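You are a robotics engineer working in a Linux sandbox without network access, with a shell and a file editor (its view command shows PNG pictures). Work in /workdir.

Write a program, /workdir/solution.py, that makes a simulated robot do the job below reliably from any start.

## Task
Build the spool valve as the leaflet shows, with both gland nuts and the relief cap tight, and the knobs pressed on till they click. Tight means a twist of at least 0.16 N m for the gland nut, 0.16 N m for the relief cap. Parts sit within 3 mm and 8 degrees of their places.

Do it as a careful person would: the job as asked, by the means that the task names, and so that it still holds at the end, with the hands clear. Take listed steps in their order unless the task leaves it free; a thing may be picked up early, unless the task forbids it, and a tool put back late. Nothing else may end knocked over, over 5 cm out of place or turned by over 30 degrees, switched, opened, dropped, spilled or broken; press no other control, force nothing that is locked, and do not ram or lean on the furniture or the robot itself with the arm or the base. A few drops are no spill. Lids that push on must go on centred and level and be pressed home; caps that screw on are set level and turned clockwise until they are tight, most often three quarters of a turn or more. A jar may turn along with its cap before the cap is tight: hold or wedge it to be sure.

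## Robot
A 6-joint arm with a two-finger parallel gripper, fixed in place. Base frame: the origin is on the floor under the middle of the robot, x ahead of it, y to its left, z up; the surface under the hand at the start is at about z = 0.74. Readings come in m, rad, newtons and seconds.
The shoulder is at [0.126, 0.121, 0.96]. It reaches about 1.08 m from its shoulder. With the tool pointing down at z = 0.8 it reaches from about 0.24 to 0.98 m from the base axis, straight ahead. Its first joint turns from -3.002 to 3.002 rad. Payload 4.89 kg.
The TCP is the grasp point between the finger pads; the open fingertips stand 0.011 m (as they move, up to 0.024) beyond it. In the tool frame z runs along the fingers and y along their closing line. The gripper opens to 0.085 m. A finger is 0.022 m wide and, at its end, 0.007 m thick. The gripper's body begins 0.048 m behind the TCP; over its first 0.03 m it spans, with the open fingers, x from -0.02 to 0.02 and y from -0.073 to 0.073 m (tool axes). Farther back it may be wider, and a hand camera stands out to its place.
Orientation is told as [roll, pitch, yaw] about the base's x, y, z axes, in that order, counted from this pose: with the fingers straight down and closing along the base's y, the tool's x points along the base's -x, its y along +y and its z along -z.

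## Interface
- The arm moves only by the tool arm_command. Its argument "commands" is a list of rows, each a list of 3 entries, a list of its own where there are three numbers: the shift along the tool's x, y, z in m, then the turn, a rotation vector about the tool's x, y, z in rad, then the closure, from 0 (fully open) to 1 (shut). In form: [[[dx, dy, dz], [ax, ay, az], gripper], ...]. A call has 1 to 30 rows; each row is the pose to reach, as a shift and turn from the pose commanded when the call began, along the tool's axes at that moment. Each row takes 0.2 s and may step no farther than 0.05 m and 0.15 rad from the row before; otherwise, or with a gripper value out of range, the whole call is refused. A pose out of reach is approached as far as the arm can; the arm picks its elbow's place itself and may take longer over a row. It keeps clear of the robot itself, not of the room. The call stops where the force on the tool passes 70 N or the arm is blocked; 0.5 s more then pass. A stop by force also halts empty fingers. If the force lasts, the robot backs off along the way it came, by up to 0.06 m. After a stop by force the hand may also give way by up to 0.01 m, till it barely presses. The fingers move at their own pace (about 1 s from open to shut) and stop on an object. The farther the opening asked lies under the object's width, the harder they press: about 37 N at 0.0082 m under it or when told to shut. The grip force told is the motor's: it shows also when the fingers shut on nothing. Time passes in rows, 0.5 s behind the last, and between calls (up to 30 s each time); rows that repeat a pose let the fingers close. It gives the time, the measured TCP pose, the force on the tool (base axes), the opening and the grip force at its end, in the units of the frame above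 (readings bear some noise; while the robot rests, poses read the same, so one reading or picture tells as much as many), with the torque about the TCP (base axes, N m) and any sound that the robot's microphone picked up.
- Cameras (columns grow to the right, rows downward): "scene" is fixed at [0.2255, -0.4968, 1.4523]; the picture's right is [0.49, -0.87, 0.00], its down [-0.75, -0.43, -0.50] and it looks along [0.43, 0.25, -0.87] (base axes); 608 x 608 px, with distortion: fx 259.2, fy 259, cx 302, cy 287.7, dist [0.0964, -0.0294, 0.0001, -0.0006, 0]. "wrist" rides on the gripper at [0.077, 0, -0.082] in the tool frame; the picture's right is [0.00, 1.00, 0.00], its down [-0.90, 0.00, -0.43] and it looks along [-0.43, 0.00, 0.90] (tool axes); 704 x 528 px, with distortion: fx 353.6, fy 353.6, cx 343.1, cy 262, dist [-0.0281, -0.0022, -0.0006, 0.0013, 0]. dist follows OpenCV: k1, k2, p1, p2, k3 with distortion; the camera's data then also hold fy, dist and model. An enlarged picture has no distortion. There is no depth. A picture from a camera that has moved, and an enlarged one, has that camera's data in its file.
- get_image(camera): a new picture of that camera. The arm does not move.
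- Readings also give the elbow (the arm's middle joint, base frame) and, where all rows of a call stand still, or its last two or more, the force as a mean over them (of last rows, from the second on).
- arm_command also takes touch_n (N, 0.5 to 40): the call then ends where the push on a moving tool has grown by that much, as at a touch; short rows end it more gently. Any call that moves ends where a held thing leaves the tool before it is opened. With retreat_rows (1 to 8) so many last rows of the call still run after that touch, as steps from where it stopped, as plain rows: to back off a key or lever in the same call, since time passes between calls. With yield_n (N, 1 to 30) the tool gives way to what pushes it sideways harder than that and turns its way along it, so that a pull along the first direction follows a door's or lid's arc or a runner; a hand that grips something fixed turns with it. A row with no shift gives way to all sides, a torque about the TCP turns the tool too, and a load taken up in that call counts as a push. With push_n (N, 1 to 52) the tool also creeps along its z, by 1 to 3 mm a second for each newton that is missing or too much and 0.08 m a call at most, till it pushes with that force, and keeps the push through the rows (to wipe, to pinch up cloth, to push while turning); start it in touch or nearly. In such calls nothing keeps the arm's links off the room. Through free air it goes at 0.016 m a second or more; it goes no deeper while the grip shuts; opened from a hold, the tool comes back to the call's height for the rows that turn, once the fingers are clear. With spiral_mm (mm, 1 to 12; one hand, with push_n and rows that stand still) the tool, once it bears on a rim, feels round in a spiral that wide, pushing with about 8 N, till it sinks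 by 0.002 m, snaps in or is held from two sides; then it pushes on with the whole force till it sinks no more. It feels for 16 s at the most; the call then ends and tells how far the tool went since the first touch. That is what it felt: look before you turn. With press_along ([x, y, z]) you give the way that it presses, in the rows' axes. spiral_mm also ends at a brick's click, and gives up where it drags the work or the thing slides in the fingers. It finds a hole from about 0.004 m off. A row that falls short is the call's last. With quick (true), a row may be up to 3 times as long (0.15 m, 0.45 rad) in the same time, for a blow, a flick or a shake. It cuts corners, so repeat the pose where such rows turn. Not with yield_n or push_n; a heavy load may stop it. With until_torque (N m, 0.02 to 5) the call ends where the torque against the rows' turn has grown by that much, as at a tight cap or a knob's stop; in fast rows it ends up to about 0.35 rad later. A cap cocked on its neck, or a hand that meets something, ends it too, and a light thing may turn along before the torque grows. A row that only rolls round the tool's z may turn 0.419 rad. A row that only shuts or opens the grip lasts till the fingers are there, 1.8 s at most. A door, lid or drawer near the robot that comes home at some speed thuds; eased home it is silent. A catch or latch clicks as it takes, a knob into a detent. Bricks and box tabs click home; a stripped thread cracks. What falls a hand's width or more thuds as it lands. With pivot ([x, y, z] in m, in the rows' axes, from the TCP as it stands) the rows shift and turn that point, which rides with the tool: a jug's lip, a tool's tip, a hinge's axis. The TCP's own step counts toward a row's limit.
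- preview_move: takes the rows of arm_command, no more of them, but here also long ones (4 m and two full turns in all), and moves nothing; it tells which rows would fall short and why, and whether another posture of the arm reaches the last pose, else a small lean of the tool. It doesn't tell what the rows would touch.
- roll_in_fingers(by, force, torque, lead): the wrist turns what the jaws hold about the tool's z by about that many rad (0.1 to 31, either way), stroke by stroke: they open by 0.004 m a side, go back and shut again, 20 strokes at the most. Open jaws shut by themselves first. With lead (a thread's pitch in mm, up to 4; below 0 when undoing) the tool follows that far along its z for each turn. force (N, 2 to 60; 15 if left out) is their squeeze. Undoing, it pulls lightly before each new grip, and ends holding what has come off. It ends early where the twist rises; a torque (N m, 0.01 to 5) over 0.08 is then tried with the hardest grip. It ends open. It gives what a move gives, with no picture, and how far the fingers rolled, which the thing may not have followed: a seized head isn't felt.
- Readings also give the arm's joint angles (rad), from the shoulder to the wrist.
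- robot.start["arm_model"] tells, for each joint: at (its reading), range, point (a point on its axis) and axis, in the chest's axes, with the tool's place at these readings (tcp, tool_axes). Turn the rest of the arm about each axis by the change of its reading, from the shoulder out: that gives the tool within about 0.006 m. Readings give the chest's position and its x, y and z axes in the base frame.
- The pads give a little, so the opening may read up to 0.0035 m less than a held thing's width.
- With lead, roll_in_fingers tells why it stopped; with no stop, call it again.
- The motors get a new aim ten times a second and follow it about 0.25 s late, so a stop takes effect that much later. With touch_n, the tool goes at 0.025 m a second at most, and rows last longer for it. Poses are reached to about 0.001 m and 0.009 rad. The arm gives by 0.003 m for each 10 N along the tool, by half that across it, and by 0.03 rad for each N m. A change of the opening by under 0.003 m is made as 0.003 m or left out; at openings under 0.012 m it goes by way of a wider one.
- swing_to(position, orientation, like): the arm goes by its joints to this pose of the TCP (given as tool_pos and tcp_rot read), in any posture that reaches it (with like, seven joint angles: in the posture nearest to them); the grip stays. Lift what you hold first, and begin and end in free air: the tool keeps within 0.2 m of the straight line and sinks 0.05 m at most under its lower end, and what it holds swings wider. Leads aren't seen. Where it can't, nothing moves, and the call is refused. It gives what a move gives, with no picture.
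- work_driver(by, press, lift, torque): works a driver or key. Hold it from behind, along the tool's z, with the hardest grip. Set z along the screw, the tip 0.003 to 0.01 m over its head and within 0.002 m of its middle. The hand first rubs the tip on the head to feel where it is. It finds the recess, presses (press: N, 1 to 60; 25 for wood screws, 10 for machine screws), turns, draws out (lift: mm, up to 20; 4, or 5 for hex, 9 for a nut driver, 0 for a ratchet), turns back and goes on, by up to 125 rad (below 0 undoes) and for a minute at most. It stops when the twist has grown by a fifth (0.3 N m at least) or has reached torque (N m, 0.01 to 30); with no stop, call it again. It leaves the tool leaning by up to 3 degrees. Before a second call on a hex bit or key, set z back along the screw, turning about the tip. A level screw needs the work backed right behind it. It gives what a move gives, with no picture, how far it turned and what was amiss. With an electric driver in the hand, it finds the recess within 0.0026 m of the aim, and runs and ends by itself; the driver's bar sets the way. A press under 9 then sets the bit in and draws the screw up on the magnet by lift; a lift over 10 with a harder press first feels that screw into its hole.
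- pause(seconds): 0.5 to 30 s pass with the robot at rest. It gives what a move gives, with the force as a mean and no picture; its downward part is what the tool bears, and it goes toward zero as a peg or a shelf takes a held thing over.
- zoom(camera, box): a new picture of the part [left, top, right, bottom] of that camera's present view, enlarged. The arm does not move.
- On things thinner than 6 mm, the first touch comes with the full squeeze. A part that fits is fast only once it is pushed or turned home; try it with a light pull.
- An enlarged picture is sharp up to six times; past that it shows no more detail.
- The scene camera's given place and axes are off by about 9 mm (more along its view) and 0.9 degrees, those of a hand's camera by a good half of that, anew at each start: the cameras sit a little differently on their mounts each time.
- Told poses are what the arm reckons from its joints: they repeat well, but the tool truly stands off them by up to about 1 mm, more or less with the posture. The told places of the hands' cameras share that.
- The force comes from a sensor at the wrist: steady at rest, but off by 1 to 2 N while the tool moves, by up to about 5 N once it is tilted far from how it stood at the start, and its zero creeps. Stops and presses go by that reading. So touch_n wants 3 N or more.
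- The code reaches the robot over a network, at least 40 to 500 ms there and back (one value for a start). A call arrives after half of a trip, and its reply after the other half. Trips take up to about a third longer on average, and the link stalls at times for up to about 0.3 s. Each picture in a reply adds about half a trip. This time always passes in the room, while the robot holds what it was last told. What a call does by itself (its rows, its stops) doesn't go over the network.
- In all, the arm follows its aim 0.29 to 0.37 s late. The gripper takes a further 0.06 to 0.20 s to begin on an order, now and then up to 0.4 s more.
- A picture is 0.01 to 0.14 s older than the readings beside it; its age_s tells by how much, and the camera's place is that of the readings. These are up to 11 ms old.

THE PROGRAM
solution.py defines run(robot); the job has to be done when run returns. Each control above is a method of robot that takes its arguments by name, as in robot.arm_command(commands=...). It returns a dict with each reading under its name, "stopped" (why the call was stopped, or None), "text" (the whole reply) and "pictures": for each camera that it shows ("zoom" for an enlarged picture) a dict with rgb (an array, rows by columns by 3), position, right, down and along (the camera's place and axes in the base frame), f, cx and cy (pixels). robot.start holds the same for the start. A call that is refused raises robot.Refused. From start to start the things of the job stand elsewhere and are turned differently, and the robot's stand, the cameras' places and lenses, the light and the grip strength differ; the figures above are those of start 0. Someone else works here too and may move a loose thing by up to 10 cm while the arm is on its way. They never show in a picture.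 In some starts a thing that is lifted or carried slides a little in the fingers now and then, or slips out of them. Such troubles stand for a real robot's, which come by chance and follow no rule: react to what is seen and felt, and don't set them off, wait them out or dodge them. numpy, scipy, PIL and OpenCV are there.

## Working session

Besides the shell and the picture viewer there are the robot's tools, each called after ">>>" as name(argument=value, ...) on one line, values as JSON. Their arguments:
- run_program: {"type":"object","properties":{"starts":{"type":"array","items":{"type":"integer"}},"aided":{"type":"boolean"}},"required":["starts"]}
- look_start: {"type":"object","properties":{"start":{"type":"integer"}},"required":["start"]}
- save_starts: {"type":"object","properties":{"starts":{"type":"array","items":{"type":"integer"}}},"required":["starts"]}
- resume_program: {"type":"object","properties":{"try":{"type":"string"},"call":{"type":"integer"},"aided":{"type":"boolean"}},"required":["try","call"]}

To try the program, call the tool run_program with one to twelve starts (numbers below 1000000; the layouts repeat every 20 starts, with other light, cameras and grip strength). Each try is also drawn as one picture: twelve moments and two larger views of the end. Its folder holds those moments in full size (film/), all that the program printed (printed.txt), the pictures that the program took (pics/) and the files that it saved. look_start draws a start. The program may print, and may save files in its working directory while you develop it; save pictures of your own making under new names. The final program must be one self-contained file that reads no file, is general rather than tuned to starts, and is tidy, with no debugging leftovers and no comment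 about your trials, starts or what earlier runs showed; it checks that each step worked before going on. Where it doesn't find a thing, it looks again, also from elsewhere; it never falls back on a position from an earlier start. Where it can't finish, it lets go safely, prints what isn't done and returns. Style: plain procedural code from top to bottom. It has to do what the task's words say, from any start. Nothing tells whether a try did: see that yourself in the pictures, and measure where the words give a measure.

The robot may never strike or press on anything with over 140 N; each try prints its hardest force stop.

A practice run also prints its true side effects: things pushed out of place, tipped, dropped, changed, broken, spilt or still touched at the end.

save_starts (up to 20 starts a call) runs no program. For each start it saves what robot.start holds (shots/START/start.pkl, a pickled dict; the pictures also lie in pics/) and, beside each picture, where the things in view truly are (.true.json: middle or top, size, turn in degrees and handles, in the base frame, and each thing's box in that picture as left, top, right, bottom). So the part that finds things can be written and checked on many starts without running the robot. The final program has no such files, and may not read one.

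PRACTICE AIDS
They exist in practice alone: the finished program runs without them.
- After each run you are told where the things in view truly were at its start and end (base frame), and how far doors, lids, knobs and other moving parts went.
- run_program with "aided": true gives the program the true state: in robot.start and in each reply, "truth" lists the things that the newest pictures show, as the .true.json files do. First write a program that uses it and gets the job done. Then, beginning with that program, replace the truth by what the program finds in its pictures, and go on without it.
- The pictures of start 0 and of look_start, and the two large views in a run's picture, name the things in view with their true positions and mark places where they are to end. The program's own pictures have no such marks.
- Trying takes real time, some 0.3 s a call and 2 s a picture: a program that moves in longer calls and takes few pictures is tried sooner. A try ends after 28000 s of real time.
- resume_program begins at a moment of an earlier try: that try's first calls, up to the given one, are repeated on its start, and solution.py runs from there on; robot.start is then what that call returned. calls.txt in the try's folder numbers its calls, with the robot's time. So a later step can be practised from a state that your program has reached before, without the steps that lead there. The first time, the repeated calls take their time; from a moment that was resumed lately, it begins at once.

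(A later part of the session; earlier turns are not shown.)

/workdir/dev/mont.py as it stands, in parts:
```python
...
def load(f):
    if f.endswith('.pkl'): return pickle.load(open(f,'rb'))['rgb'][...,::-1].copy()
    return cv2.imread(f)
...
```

View /workdir/pics/t.png

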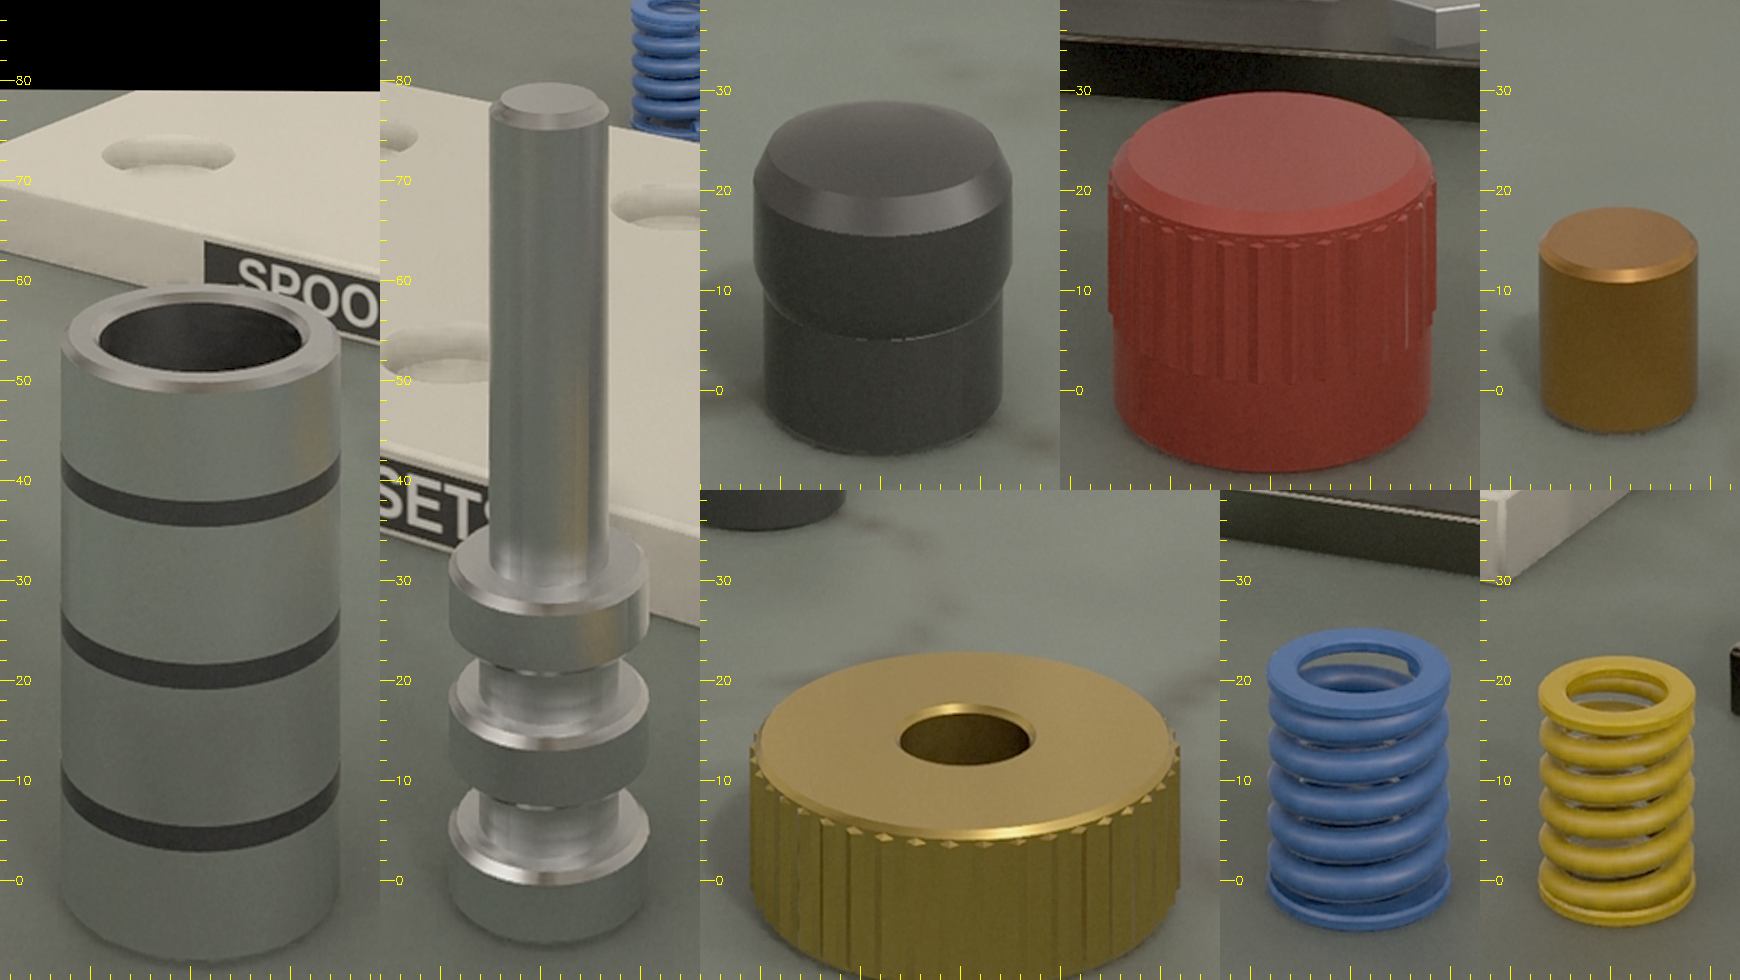

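```bash
cd /workdir; ls; ls dev runs; cat dev/lib0.py
```

```text
dev
pics
runs
shots
solution.py
start0
dev:
cal0.pkl
cal1.pkl
e1.py
e10.py
e11.py
e12.py
e2.py
e3.py
e4.py
e5.py
e6.py
e7.py
e8.py
e9.py
g1.py
g2.py
g3.py
g4.py
g5.py
lib0.py
mont.py

runs:
002_start0
003_start0
004_start0
005_start0
006_start0
007_start0
008_start0
009_start0
010_start0
011_start0
012_start0
013_start0
014_start0
import numpy as np, cv2, pickle, os
from scipy.spatial.transform import Rotation as Rot
R0=np.diag([-1.,1,-1])
def rot_of(r): return Rot.from_euler('xyz',r['tcp_rot']).as_matrix()@R0
def ori(yaw,lean=0.):
    return Rot.from_euler('z',yaw).as_matrix()@Rot.from_euler('y',-lean).as_matrix()@R0
class A: pass
S=A()
def begin(robot):
    S.robot=robot; S.r=robot.start; S.g=0.; S.n=0; S.log=[]
def note(r):
    S.r=r; return r
def brief(tag=''):
    r=S.r
    print(tag,r['clock'],r['tool_pos'],r['tcp_rot'],'F',r['contact_force'],'T',r['wrist_torque'],'gap',r['finger_gap'],r['grip_force'],'stop',r['stopped'])
def move(p,R=None,g=None,step=0.045,turn=0.14,hold=0,**kw):
    p0=np.array(S.r['tool_pos']); Rc=rot_of(S.r)
    if R is None: R=Rc
    if g is not None: S.g=g
    d=Rc.T@(np.array(p)-p0); w=Rot.from_matrix(Rc.T@R).as_rotvec()
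    n=int(max(1,np.ceil(np.linalg.norm(d)/step),np.ceil(np.linalg.norm(w)/turn)))
    m=min(n,30-hold)
    rows=[[list(map(float,d*(i+1)/n)),list(map(float,w*(i+1)/n)),float(S.g)] for i in range(m)]
    rows+= [rows[-1]]*hold
    note(S.robot.arm_command(commands=rows,**kw))
    if m<n and not S.r['stopped']: return move(p,R,g,step,turn,hold,**kw)
    return S.r
def snap(tag,box=None,cam='wrist'):
    r=S.robot.get_image(camera=cam) if box is None else S.robot.zoom(camera=cam,box=[int(b) for b in box])
    pic=dict(r['pictures'][cam if box is None else 'zoom'])
    pic['tool_pos']=S.r['tool_pos']; pic['tcp_rot']=S.r['tcp_rot']; pic['gap']=S.r['finger_gap']; pic['truth']=r.get('truth'); pic['q']=S.r['joint angles']
    pickle.dump(pic,open(f'{tag}.pkl','wb'))
    return pic
def proj(pic,P):
    d=np.asarray(P)-pic['position']
    z=d@pic['along']
    return np.stack([pic['cx']+pic['f']*(d@pic['right'])/z,pic['cy']+pic['f']*(d@pic['down'])/z],-1)
CAM=np.array([0.077,0,-0.082]); ALONG=np.array([-0.4294,0,0.9031])
def look_from(target,dist,yaw,lean):
    R=ori(yaw,lean)
    return np.array(target)-R@(CAM+ALONG*dist),R
def zoom_at(tag,P,w,h=None):
    p0=np.array(S.r['tool_pos']);R=rot_of(S.r)
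    pic=dict(position=p0+R@CAM,along=R@ALONG,right=R@np.array([0,1.,0]),down=R@np.array([-0.9031,0,-0.4294]),f=353.6,cx=343,cy=262)
    u,v=proj(pic,P); h=h or w*0.75
    u=np.clip(u,w/2,704-w/2); v=np.clip(v,h/2,528-h/2)
    return snap(tag,[u-w/2,v-h/2,u+w/2,v+h/2])
def ext(gap): return 0.011+np.sqrt(0.0575**2-(gap/2-0.0057)**2)-0.044
def clo(gap): return float(np.clip(1-gap/0.0852,0,1))
def here(): return np.array(S.r['tool_pos'])
def goto(p,R=None,g=None,n=2):
    move(p,R,g,hold=1)
    for i in range(n):
        if np.linalg.norm(here()-p)<0.0003: break
        move(p,R,hold=1)
def grip(g,n=1):
    S.g=g; note(S.robot.arm_command(commands=[[[0,0,0],[0,0,0],float(g)]]*n))
def down(d,f,step=0.005,**kw):
    n=int(min(30,np.ceil(d/step)))
    note(S.robot.arm_command(commands=[[[0,0,d*(i+1)/n],[0,0,0],float(S.g)] for i in range(n)],touch_n=f,**kw))
def extra():
    ks=('stopped','text','clock','tool_pos','tcp_rot','contact_force','wrist_torque','finger_gap','grip_force','joint angles','elbow','chest position','chest axes','pictures','truth',"joints allow a turn about the tool's z of")
    e={k:v for k,v in S.r.items() if k not in ks}
    if e: print('     ',e)
def B(t): brief(t); extra()
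def truth(name):
    r=S.robot.get_image(camera='scene')
    return [t for t in r['truth'] if t['name']==name]
NK=np.array([[0.6351,-0.4481,0.8158],[0.6823,-0.3997,0.8158],[0.7296,-0.3514,0.8158]])
YB=-0.785
def pick(c,dia,tipz,yaw=YB):
    R=ori(yaw); z=tipz+ext(dia)
    move([*here()[:2],max(here()[2],0.93)]); move([c[0],c[1],0.93],R,clo(dia+0.02))
    goto(np.array([c[0],c[1],z]),R); B('at part')
    grip(clo(dia-0.009),3); B('gripped')
    move([c[0],c[1],0.95],R); 
def brief(tag=''):
    r=S.r
    print(tag,r['clock'],r['tool_pos'],r['tcp_rot'],'F',r['contact_force'],'T',r['wrist_torque'],'gap',r['finger_gap'],r['grip_force'],(r['stopped'] or '')[:48])
def extra():
    ks=('stopped','text','clock','tool_pos','tcp_rot','contact_force','wrist_torque','finger_gap','grip_force','joint angles','elbow','chest position','chest axes','pictures','truth',"joints allow a turn about the tool's z of",'mean force')
    e={k:v for k,v in S.r.items() if k not in ks and not k.startswith('stopped in')}
    if e: print('     ',e)
def resume(robot,g):
    begin(robot); S.g=g; note(robot.pause(seconds=0.5))
RB=ori(YB+np.pi/2)
ZB=[240,230,440,380]
def over(k,z):
    move([*NK[k][:2],0.95],RB); goto(np.array([*NK[k][:2],z]),RB); B('above')
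def tr(name):
    for t in S.r.get('truth',[]):
        if name in t['name']: print('   ',t)
def begin(robot):
    S.robot=robot; S.r=robot.start; S.g=0.; S.p=np.array(S.r['tool_pos']); S.R=rot_of(S.r)
def blend(k,kr=None):
    S.p=S.p+k*(np.array(S.r['tool_pos'])-S.p)
    S.R=Rot.from_rotvec((k if kr is None else kr)*Rot.from_matrix(rot_of(S.r)@S.R.T).as_rotvec()).as_matrix()@S.R
def move(p,R=None,g=None,step=0.045,turn=0.14,hold=0,**kw):
    if R is None: R=S.R
    if g is not None: S.g=g
    p=np.array(p,float)
    d=S.R.T@(p-S.p); w=Rot.from_matrix(S.R.T@R).as_rotvec()
    n=int(max(1,np.ceil(np.linalg.norm(d)/step),np.ceil(np.linalg.norm(w)/turn)))
    m=min(n,30-hold)
    rows=[[list(map(float,d*(i+1)/n)),list(map(float,w*(i+1)/n)),float(S.g)] for i in range(m)]
    rows+= [rows[-1]]*hold
    note(S.robot.arm_command(commands=rows,**kw))
    if S.r['stopped'] or 'out of reach' in S.r['text']:
        if np.linalg.norm(w)<0.02:
            u=(p-S.p)/np.linalg.norm(p-S.p); S.p=S.p+u*(u@(here()-S.p))
        else: blend(1)
        return S.r
    S.p=S.p+S.R@d*m/n; S.R=S.R@Rot.from_rotvec(w*m/n).as_matrix()
    if m<n: return move(p,R,g,step,turn,hold,**kw)
    S.err=(here()-S.p)*1000
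    if hold and not kw: blend(0.35)
    return S.r
def goto(p,R=None,g=None):
    move(p+np.array([0,0,0.012]),R,g,hold=1); move(p+np.array([0,0,0.006]),R,g,hold=1); move(p,R,hold=1); print('  err',S.err.round(1))
def down(d,f,step=0.005,**kw):
    move(S.p-[0,0,d],step=step,touch_n=f,**kw)
def up(d): move(S.p+[0,0,d])
def spiral(f,mm=3,n=2):
    note(S.robot.arm_command(commands=[[[0,0,0],[0,0,0],float(S.g)]]*n,push_n=f,spiral_mm=mm)); blend(1,0); B('spiral')
def pick(c,dia,tipz,yaw=YB):
    R=ori(yaw); z=tipz+ext(dia)
    move([*S.p[:2],max(S.p[2],0.93)]); move([c[0],c[1],0.93],R,clo(dia+0.02),hold=1)
    goto(np.array([c[0],c[1],z]),R)
    grip(clo(dia-0.009),3); B('gripped')
    move([c[0],c[1],0.95],R); 
def over(k,z,off=(0,0)):
    move([*NK[k][:2],0.95],RB,hold=1); goto(np.array([*(NK[k][:2]+off),z]),RB); B('above')
def tr(name):
    p=snap('tmp',[200,130,480,340])
    for t in p['truth']:
        if name in t['name'] and np.hypot(*(np.array(t['centre'][:2])-S.p[:2]))<0.05: print('   ',t)
NK[:,2]=0.817
def begin(robot):
    S.robot=robot; S.r=robot.start; S.g=0.; lost()
NOISE=np.diag([0.0003]*3+[0.003]*3)**2
def lost():
    S.p=np.array(S.r['tool_pos']); S.R=rot_of(S.r); S.C=NOISE*9
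def update():
    y=np.r_[here()-S.p,Rot.from_matrix(rot_of(S.r)@S.R.T).as_rotvec()]
    K=S.C@np.linalg.inv(S.C+NOISE); e=K@y; S.C=S.C-K@S.C
    S.p=S.p+e[:3]; S.R=Rot.from_rotvec(e[3:]).as_matrix()@S.R; S.err=y*1000
def move(p,R=None,g=None,step=0.045,turn=0.14,hold=0,free=True,**kw):
    if R is None: R=S.R
    if g is not None: S.g=g
    p=np.array(p,float)
    d=S.R.T@(p-S.p); w=Rot.from_matrix(S.R.T@R).as_rotvec()
    n=int(max(1,np.ceil(np.linalg.norm(d)/step),np.ceil(np.linalg.norm(w)/turn)))
    m=min(n,30-hold)
    rows=[[list(map(float,d*(i+1)/n)),list(map(float,w*(i+1)/n)),float(S.g)] for i in range(m)]
    rows+= [rows[-1]]*hold
    note(S.robot.arm_command(commands=rows,**kw))
    if S.r['stopped'] or 'out of reach' in S.r['text']:
        if np.linalg.norm(w)<0.02:
            u=(p-S.p)/np.linalg.norm(p-S.p); S.p=S.p+u*(u@(here()-S.p)); S.C[:3,:3]+=np.outer(u,u)*1e-6
        else: lost()
        return S.r
    D=S.R@d*m/n; F=np.eye(6); F[:3,3:]=np.cross(np.eye(3),D).T
    S.C=F@S.C@F.T+np.diag([(0.002*np.linalg.norm(D))**2]*3+[1e-8]*3)
    S.p=S.p+D; S.R=S.R@Rot.from_rotvec(w*m/n).as_matrix()
    if m<n: return move(p,R,g,step,turn,hold,**kw)
    if hold and not kw and free: update()
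    return S.r
def spiral(f,mm=3,n=2):
    note(S.robot.arm_command(commands=[[[0,0,0],[0,0,0],float(S.g)]]*n,push_n=f,spiral_mm=mm)); lost(); B('spiral')
def pick(name,near,dia,tipz,yaw=YB):
  for k in range(3):
    R=ori(yaw); z=tipz+ext(dia)
    move([*S.p[:2],max(S.p[2],0.93)]); move([near[0],near[1],0.93],R,clo(dia+0.02),hold=1); print('  far err',S.err.round(1))
    c=min((t['centre'] for t in truth(name)),key=lambda c:np.hypot(c[0]-near[0],c[1]-near[1])); near=c
    move([c[0],c[1],0.9],R,hold=1)
    goto(np.array([c[0],c[1],z]),R)
    grip(clo(dia-0.009),3); B('gripped')
    move([c[0],c[1],0.95],R)
    if S.r['finger_gap']>dia-0.004: return
    print('LOST')
NK[:,:2]+=[0.0005,0.0002]
def roll(a,n,dz=0,**kw):
    note(S.robot.arm_command(commands=[[[0,0,dz*(i+1)/n],[0,0,a*(i+1)/n],float(S.g)] for i in range(n)],**kw))
def insert(k,z0,z1,tol=0.004):
    over(k,z0+0.003)
    down(z0+0.003-z1,4,0.003); B('down')
    if S.r['stopped'] and here()[2]>z1+tol:
        spiral(6)
def screw(dia,T=0.3):
    for k in range(12):
        roll(0.8 if k==0 else 1.6,4 if k==0 else 8,until_torque=T,push_n=6); B('turn')
        if S.r['stopped'] or S.r['finger_gap']<dia-0.003: break
        grip(clo(dia+0.008),1); roll(-1.6,4); grip(clo(dia-0.009),1); B('regrip')
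    note(S.robot.pause(seconds=0.5)); B('rest')
    grip(clo(dia+0.008),1); lost(); up(0.06)
def truth(name):
    r=S.robot.get_image(camera='wrist')
    return [t for t in r['truth'] if t['name']==name]
def screw(dia,T=0.12,fine=14,force=0.009):
    z0=S.p[2]-0.001; a=0
    for k in range(16):
        da=0.8 if k==0 else 1.6; a+=da
        move([*S.p[:2],z0-0.0015*a/6.28],ori(YB+np.pi/2-0.8),turn=0.2,until_torque=T); 
        if k<2 or S.r['stopped']: B('turn %.1f'%a)
        else: print(k,S.r['tool_pos'][2],S.r['contact_force'],S.r['wrist_torque'][2])
        if S.r['stopped'] or S.r['finger_gap']<dia-0.003: break
        grip(clo(dia+0.008),1); move(S.p,ori(YB+np.pi/2+0.8),turn=0.41); grip(clo(dia-force),1)
    o=[]
    for k in range(fine):
        roll(0.03,1); o.append((S.r['tcp_rot'][2],S.r['wrist_torque'][2])); extra()
    print(o)
    grip(clo(dia+0.008),1); lost(); up(0.06)
```

View /workdir/start0/pics/000_scene.png

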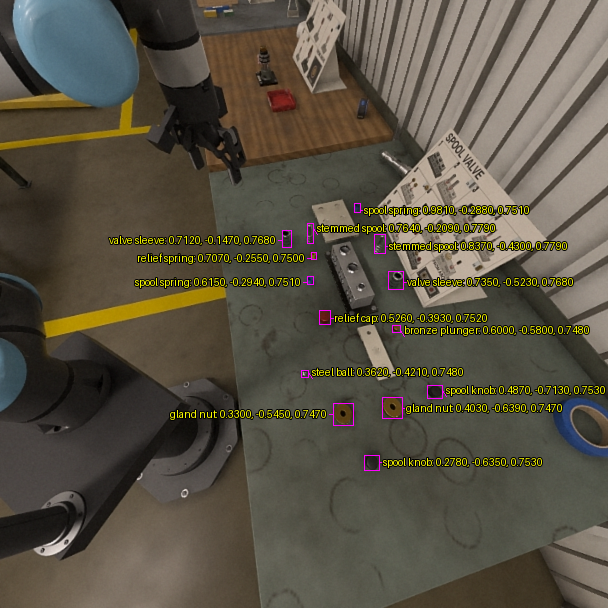

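View /workdir/start0/pics/000_wrist.png

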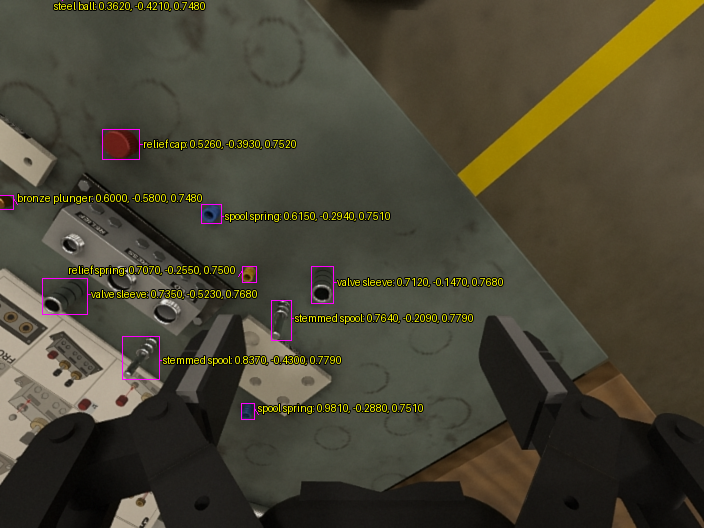

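```bash
cd /workdir; cat dev/g1.py dev/g4.py dev/mont.py; python3 - <<'E'
import pickle,json
s=pickle.load(open('shots/3/start.pkl','rb'))
print({k:v for k,v in s.items() if k not in('pictures','text')})
for k,p in s['pictures'].items(): print(k,{a:(b if a!='rgb' else b.shape) for a,b in p.items()})
print(open('shots/3/pics/000_scene.true.json').read()[:2500])
E
```

```text
import numpy as np,cv2,pickle
from scipy.spatial.transform import Rotation as Rot
from scipy.optimize import least_squares, minimize
from scipy.ndimage import map_coordinates
R0=np.diag([-1.,1,-1])
MC=np.array([[0,1.,0],[-0.9031,0,-0.4294],[-0.4294,0,0.9031]]); CAM=np.array([0.077,0,-0.082])
def cam(p,d=np.zeros(6),mode=0):
    A=np.array([p['right'],p['down'],p['along']]); c=np.array(p['position'])
    if mode>=1:
        R=A.T@MC
        c=np.array(p['tool_pos'])+R@CAM if mode==1 else 2*c-(np.array(p['tool_pos'])+R@CAM)
    u,_,vt=np.linalg.svd(A); A=u@vt
    return c+A.T@d[:3], Rot.from_rotvec(d[3:]).as_matrix().T@A
def proj(p,P,d=np.zeros(6),mode=0):
    c,A=cam(p,d,mode); q=(P-c)@A.T
    return np.stack([p['cx']+p['f']*q[...,0]/q[...,2],p['cy']+p['f']*q[...,1]/q[...,2]],-1)
def samp(g,uv): return map_coordinates(g,[uv[...,1],uv[...,0]],order=1,mode='nearest')
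def polar(p,g,c,rs,d):
    th=np.linspace(0,2*np.pi,120,endpoint=False)
    P=c+np.stack([rs[:,None]*np.cos(th),rs[:,None]*np.sin(th),0*rs[:,None]*th],-1)
    return samp(g,proj(p,P,d))
if __name__=='__main__':
  V=[pickle.load(open(f'../runs/005_start0/v{s}.pkl','rb')) for s in range(10)]
  G=[cv2.GaussianBlur(np.log(cv2.cvtColor(p['rgb'],cv2.COLOR_RGB2GRAY).astype(np.float32)+20),(0,0),0.7) for p in V]
  N=np.array([[0.6975+k*0.0509,-0.40+k*0.0509,0.815] for k in (-1,0,1)])
  man={0:[(125,119),(217,118),(308,119)],1:[(123,132),(218,133),(311,133)],3:[(251,25),(246,134),(242,216)],6:[(317,175),(239,176),(160,176)],8:[(124,148),(216,147),(310,148)]}
  def res(x): return np.concatenate([proj(V[i],x[6+3*k:9+3*k],x[:6])-np.array(m[k])*1.6 for i,m in man.items() for k in range(3)]+[x[:6]*100])
  r=least_squares(res,np.r_[np.zeros(6),N.ravel()]); d=r.x[:6];N=r.x[6:].reshape(3,3); print(d,N,np.abs(r.fun).max())
  RR=[np.arange(0.008,0.0135,0.0002)]+[np.arange(0.014,0.0185,0.0002)]*2
  for it in range(3):
    obs=[]
    for i,(p,g) in enumerate(zip(V,G)):
        for k in range(3):
            def sc(x):
                a=polar(p,g,N[k]+[x[0],x[1],0],RR[k],d)
                return -np.sum(np.abs(np.diff(a,axis=0)).mean(1)**2)
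            w=0.003 if it==0 else 0.001
            xs=np.linspace(-w,w,13 if it==0 else 9)
            b=min(((sc((x,y)),x,y) for x in xs for y in xs))
            r=minimize(sc,b[1:],method='Nelder-Mead',options=dict(xatol=1e-5,fatol=1e-7,initial_simplex=np.array(b[1:])+np.array([[0,0],[3e-4,0],[0,3e-4]])))
            obs.append((i,k,proj(p,N[k]+[*r.x,0],d)))
    for mode in (2,1,0):
        def res(x): return np.concatenate([(proj(V[i],x[6+3*k:9+3*k],x[:6],mode)-uv)/V[i]['f']*np.linalg.norm(V[i]['position']-N[k])*1000 for i,k,uv in obs])
        r=least_squares(res,np.r_[d,N.ravel()],loss='soft_l1',f_scale=0.3)
        print(it,mode,'rms mm',np.sqrt(np.mean(r.fun**2)),np.median(abs(r.fun)),(r.x[:6]*1000).round(2))
    d=r.x[:6];N=r.x[6:].reshape(3,3); print(N,np.linalg.norm(np.diff(N,axis=0),axis=1))
  print(r.fun.reshape(-1,6).round(2))
  pickle.dump((d,N),open('cal0.pkl','wb'))
from g1 import *
import glob
V=[pickle.load(open(f,'rb')) for f in sorted(glob.glob('../runs/005_start0/v[0-9].pkl'))+sorted(glob.glob('../runs/004_start0/blk_[st]*.pkl'))]
d,N=pickle.load(open('cal0.pkl','rb'))
def field(p):
    g=cv2.GaussianBlur(np.log(p['rgb'].astype(np.float32)+25),(0,0),0.7)
    gx=cv2.Sobel(g,cv2.CV_32F,1,0,scale=1/8);gy=cv2.Sobel(g,cv2.CV_32F,0,1,scale=1/8)
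    a=(gx*gx-gy*gy).mean(2); b=(2*gx*gy).mean(2); m=np.hypot(a,b)+1e-9; w=np.sqrt(m); w=w/(w+0.08)/m
    return a*w,b*w
Fs=[field(p) for p in V]
RIM=[[(8.3,-.9),(9.2,0),(10.8,0),(11.6,-.8)]]+[[(14.25,-.9),(15.15,0),(15.8,0),(16.6,-.8)]]*2
th=np.linspace(0,2*np.pi,90,endpoint=False); U=np.stack([np.cos(th),np.sin(th),0*th],-1); Tn=np.stack([-np.sin(th),np.cos(th),0*th],-1)
for it in range(3):
    obs=[]
    for i,(p,F) in enumerate(zip(V,Fs)):
        for k in range(3):
            uv=proj(p,N[k],d)
            if not(50<uv[0]<650 and 40<uv[1]<480) or i==10: continue
            c=np.r_[N[k][:2],N[k][2] if it else 0.8165]
            P=np.concatenate([c+U*r/1000+[0,0,z/1000] for r,z in RIM[k]]); T=np.tile(Tn,(4,1))
            u0=proj(p,P,d); t=proj(p,P+T*1e-4,d)-u0; a=2*np.arctan2(t[:,1],t[:,0]); ca,sa=-np.cos(a),-np.sin(a)
            sc=lambda x:-(samp(F[0],u0+x)*ca+samp(F[1],u0+x)*sa).mean()
            px=p['f']/np.linalg.norm(p['position']-c)*0.002
            xs=np.linspace(-px,px,21); b=min((sc(np.array([x,y])),x,y) for x in xs for y in xs)
            r=minimize(sc,b[1:],method='Nelder-Mead',options=dict(xatol=0.01,initial_simplex=np.array(b[1:])+np.array([[0,0],[.5,0],[0,.5]])))
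            obs.append((i,k,proj(p,c,d)+r.x))
    for fix in (0,1):
      for mode in (1,0):
        def necks(x): return np.array([[x[6]+k*x[9]*np.cos(x[8]),x[7]+k*x[9]*np.sin(x[8]),x[10]] for k in (-1,0,1)])
        def res(x): return np.concatenate([(proj(V[i],necks(x)[k],x[:6],mode)-uv)/V[i]['f']*np.linalg.norm(V[i]['position']-N[k])*1000 for i,k,uv in obs]+[fix*1e4*(x[9:]-[0.068,0.817])])
        r=least_squares(res,np.r_[d,N[1][:2],0.8,0.068,0.817],loss='soft_l1',f_scale=0.2,x_scale=1e-3)
        if it==2: print(fix,mode,'rms mm %.3f %.3f'%(np.sqrt(np.mean(r.fun**2)),np.median(abs(r.fun))),(r.x[:6]*1000).round(2),r.x[6:].round(5))
    d=r.x[:6];N=necks(r.x)
print(np.abs(r.fun).round(2))
pickle.dump((d,N),open('cal1.pkl','wb'))
import sys,pickle,cv2,numpy as np
def load(f):
    if f.endswith('.pkl'): return pickle.load(open(f,'rb'))['rgb'][...,::-1].copy()
    return cv2.imread(f)
def mont(ims,cols,w,out,flip=False,gain=1.0,labels=None):
    h=int(w*ims[0].shape[0]/ims[0].shape[1]); T=[]
    for k,i in enumerate(ims):
        i=cv2.resize(i,(w,h),interpolation=cv2.INTER_AREA)
        if flip: i=i[::-1,::-1].copy()
        if gain!=1: i=(255*(i/255.)**(1/gain)).astype(np.uint8)
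        if labels: cv2.putText(i,str(labels[k]),(3,14),0,0.45,(0,255,255),1)
        T.append(i)
    while len(T)%cols: T.append(T[0]*0)
    cv2.imwrite(out,np.vstack([np.hstack(T[i:i+cols]) for i in range(0,len(T),cols)]))
if __name__=='__main__':
    out,cols,w,flip,gain=sys.argv[1:6]
    fs=sys.argv[6:]
    mont([load(f) for f in fs],int(cols),int(w),'/workdir/pics/'+out+'.png',int(flip),float(gain),[f.split('/')[-1][:-4] for f in fs])
{'stopped': None, 'clock': 0.0, 'tool_pos': [0.5601, -0.0265, 1.0956], 'tcp_rot': [0.0, 0.0, 0.0], 'contact_force': [0.0, 0.0, 0.0], 'wrist_torque': [0.0, 0.0, 0.0], 'finger_gap': 0.0853, 'grip_force': 0.1, 'joint angles': [-0.325, -0.016, 0.0, 1.707, 1.693, 1.571, -0.325], 'elbow': [0.0559, 0.0089, 1.385], 'chest position': [-0.0002, 0.0, 0.9602], 'chest axes': [[1.0, 0.0, 0.0], [0.0, 1.0, 0.0], [0.0, 0.0, 1.0]], 'arm_model': {'at': [-0.32411, -0.01553, 0.0, 1.70746, 1.69227, 1.57045, -0.32428], 'range': [[-2.96706, 2.96706], [-1.65806, 1.95477], [0.0, 0.0], [0.03491, 2.86234], [-1.15192, 4.76475], [-2.96706, 2.96706], [-3.05433, 3.05433]], 'point': [[0.06, 0.0, 0.0], [0.1039, 0.1308, 0.0], [0.1039, 0.1308, 0.0], [0.056, 0.0087, 0.4249], [0.4249, -0.1152, 0.3776], [0.4653, 0.0052, 0.3776], [0.5602, -0.0266, 0.2776]], 'axis': [[0.0, 0.0, 1.0], [0.3185, 0.9479, 0.0], [0.0, 0.0, 0.0], [0.3185, 0.9479, 0.0], [-0.3185, -0.9479, 0.0], [-0.9479, 0.3185, -0.0005], [0.0006, 0.0002, -1.0]], 'slides': [False, False, False, False, False, False, False], 'tcp': [0.5602, -0.0266, 0.1356], 'tool_axes': [[-1.0, -0.0002, -0.0006], [-0.0002, 1.0, 0.0002], [0.0006, 0.0002, -1.0]]}}
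scene {'position': array([ 0.2261, -0.4971,  1.4525]), 'right': array([ 0.4314, -0.9021,  0.    ]), 'down': array([-0.7668, -0.3667, -0.5268]), 'along': array([ 0.4752,  0.2273, -0.85  ]), 'f': 260.2, 'cx': 302.0, 'cy': 287.7, 'fy': 260.0, 'dist': array([ 0.0964, -0.0294,  0.0001, -0.0006,  0.    ]), 'model': 'radial', 'age_s': 0.113, 'rgb': (608, 608, 3)}
wrist {'position': array([ 0.4835, -0.0271,  1.177 ]), 'right': array([-5.e-04,  1.e+00,  1.e-04]), 'down': array([9.023e-01, 4.000e-04, 4.311e-01]), 'along': array([ 4.311e-01,  4.000e-04, -9.023e-01]), 'f': 353.6, 'cx': 343.1, 'cy': 262.0, 'fy': 353.6, 'dist': array([-0.0281, -0.0022, -0.0006,  0.0013,  0.    ]), 'model': 'radial', 'age_s': 0.111, 'rgb': (528, 704, 3)}
{"time_s": 0.0, "things": [{"name": "valve sleeve", "centre": [0.709, -0.246, 0.768], "size": [0.028, 0.028, 0.056], "yaw": -104.0, "tilt": 0, "foot_top_z": [0.74, 0.795], "box": [291, 248, 300, 266]}, {"name": "spool spring", "centre": [0.684, -0.19, 0.751], "size": [0.018, 0.018, 0.022], "yaw": 171.0, "tilt": 0, "foot_top_z": [0.74, 0.762], "box": [274, 256, 280, 265]}, {"name": "stemmed spool", "centre": [0.849, -0.095, 0.779], "size": [0.02, 0.02, 0.079], "yaw": 124.0, "tilt": 0, "foot_top_z": [0.74, 0.819], "box": [271, 204, 277, 224]}, {"name": "valve sleeve", "centre": [0.813, -0.432, 0.754], "size": [0.028, 0.028, 0.056], "yaw": 64.0, "tilt": 90, "foot_top_z": [0.735, 0.773], "box": [350, 247, 368, 263]}, {"name": "spool spring", "centre": [0.882, -0.45, 0.751], "size": [0.018, 0.018, 0.022], "yaw": -61.0, "tilt": 0, "foot_top_z": [0.74, 0.762], "box": [367, 238, 374, 247]}, {"name": "stemmed spool", "centre": [0.765, -0.461, 0.779], "size": [0.02, 0.02, 0.079], "yaw": -165.0, "tilt": 0, "foot_top_z": [0.74, 0.819], "box": [359, 255, 369, 273]},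 {"name": "steel ball", "centre": [0.841, -0.515, 0.748], "size": [0.016, 0.016, 0.016], "yaw": 92.0, "tilt": 0, "foot_top_z": [0.74, 0.756]}, {"name": "bronze plunger", "centre": [0.691, -0.538, 0.748], "size": [0.016, 0.016, 0.016], "yaw": -48.0, "tilt": 0, "foot_top_z": [0.74, 0.756], "box": [376, 293, 383, 299]}, {"name": "gland nut", "centre": [0.45, -0.298, 0.747], "size": [0.042, 0.042, 0.015], "yaw": -169.0, "tilt": 0, "foot_top_z": [0.74, 0.755], "box": [266, 326, 282, 342]}, {"name": "spool knob", "centre": [0.49, -0.395, 0.753], "size": [0.026, 0.026, 0.026], "yaw": -135.0, "tilt": 0, "foot_top_z": [0.74, 0.766], "box": [306, 328, 315, 339]}, {"name": "gland nut", "centre": [0.553, -0.646, 0.747], "size": [0.042, 0.042, 0.015], "yaw": 107.0, "tilt": 0, "foot_top_z": [0.74, 0.755], "box": [397, 342, 415, 359]}, {"name": "spool knob", "centre": [0.397, -0.712, 0.753], "size": [0.026, 0.026, 0.026], "yaw": -91.0, "tilt": 0, "foot_top_z": [0.74, 0.766], "box": [414, 417, 429, 430]}, {"name": "relief cap", "centre": [0.547, -0.34, 0.752], "size": [0.032, 0.032, 0.024], "yaw": -116.0, "tilt": 0, "foot_top_z": [0.74, 0.764], "box": [295, 304, 306, 317]}]}
```

```bash
cd /workdir; ls pics; python3 dev/mont.py scenes_a 4 480 0 1.2 $(for i in 1 2 3 4 5 6 7 8 9 10 11 12; do echo shots/$i/pics/000_scene.png; done)
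```

```text
leaf.png
m0.png
m1.png
t.png
t2.png
```

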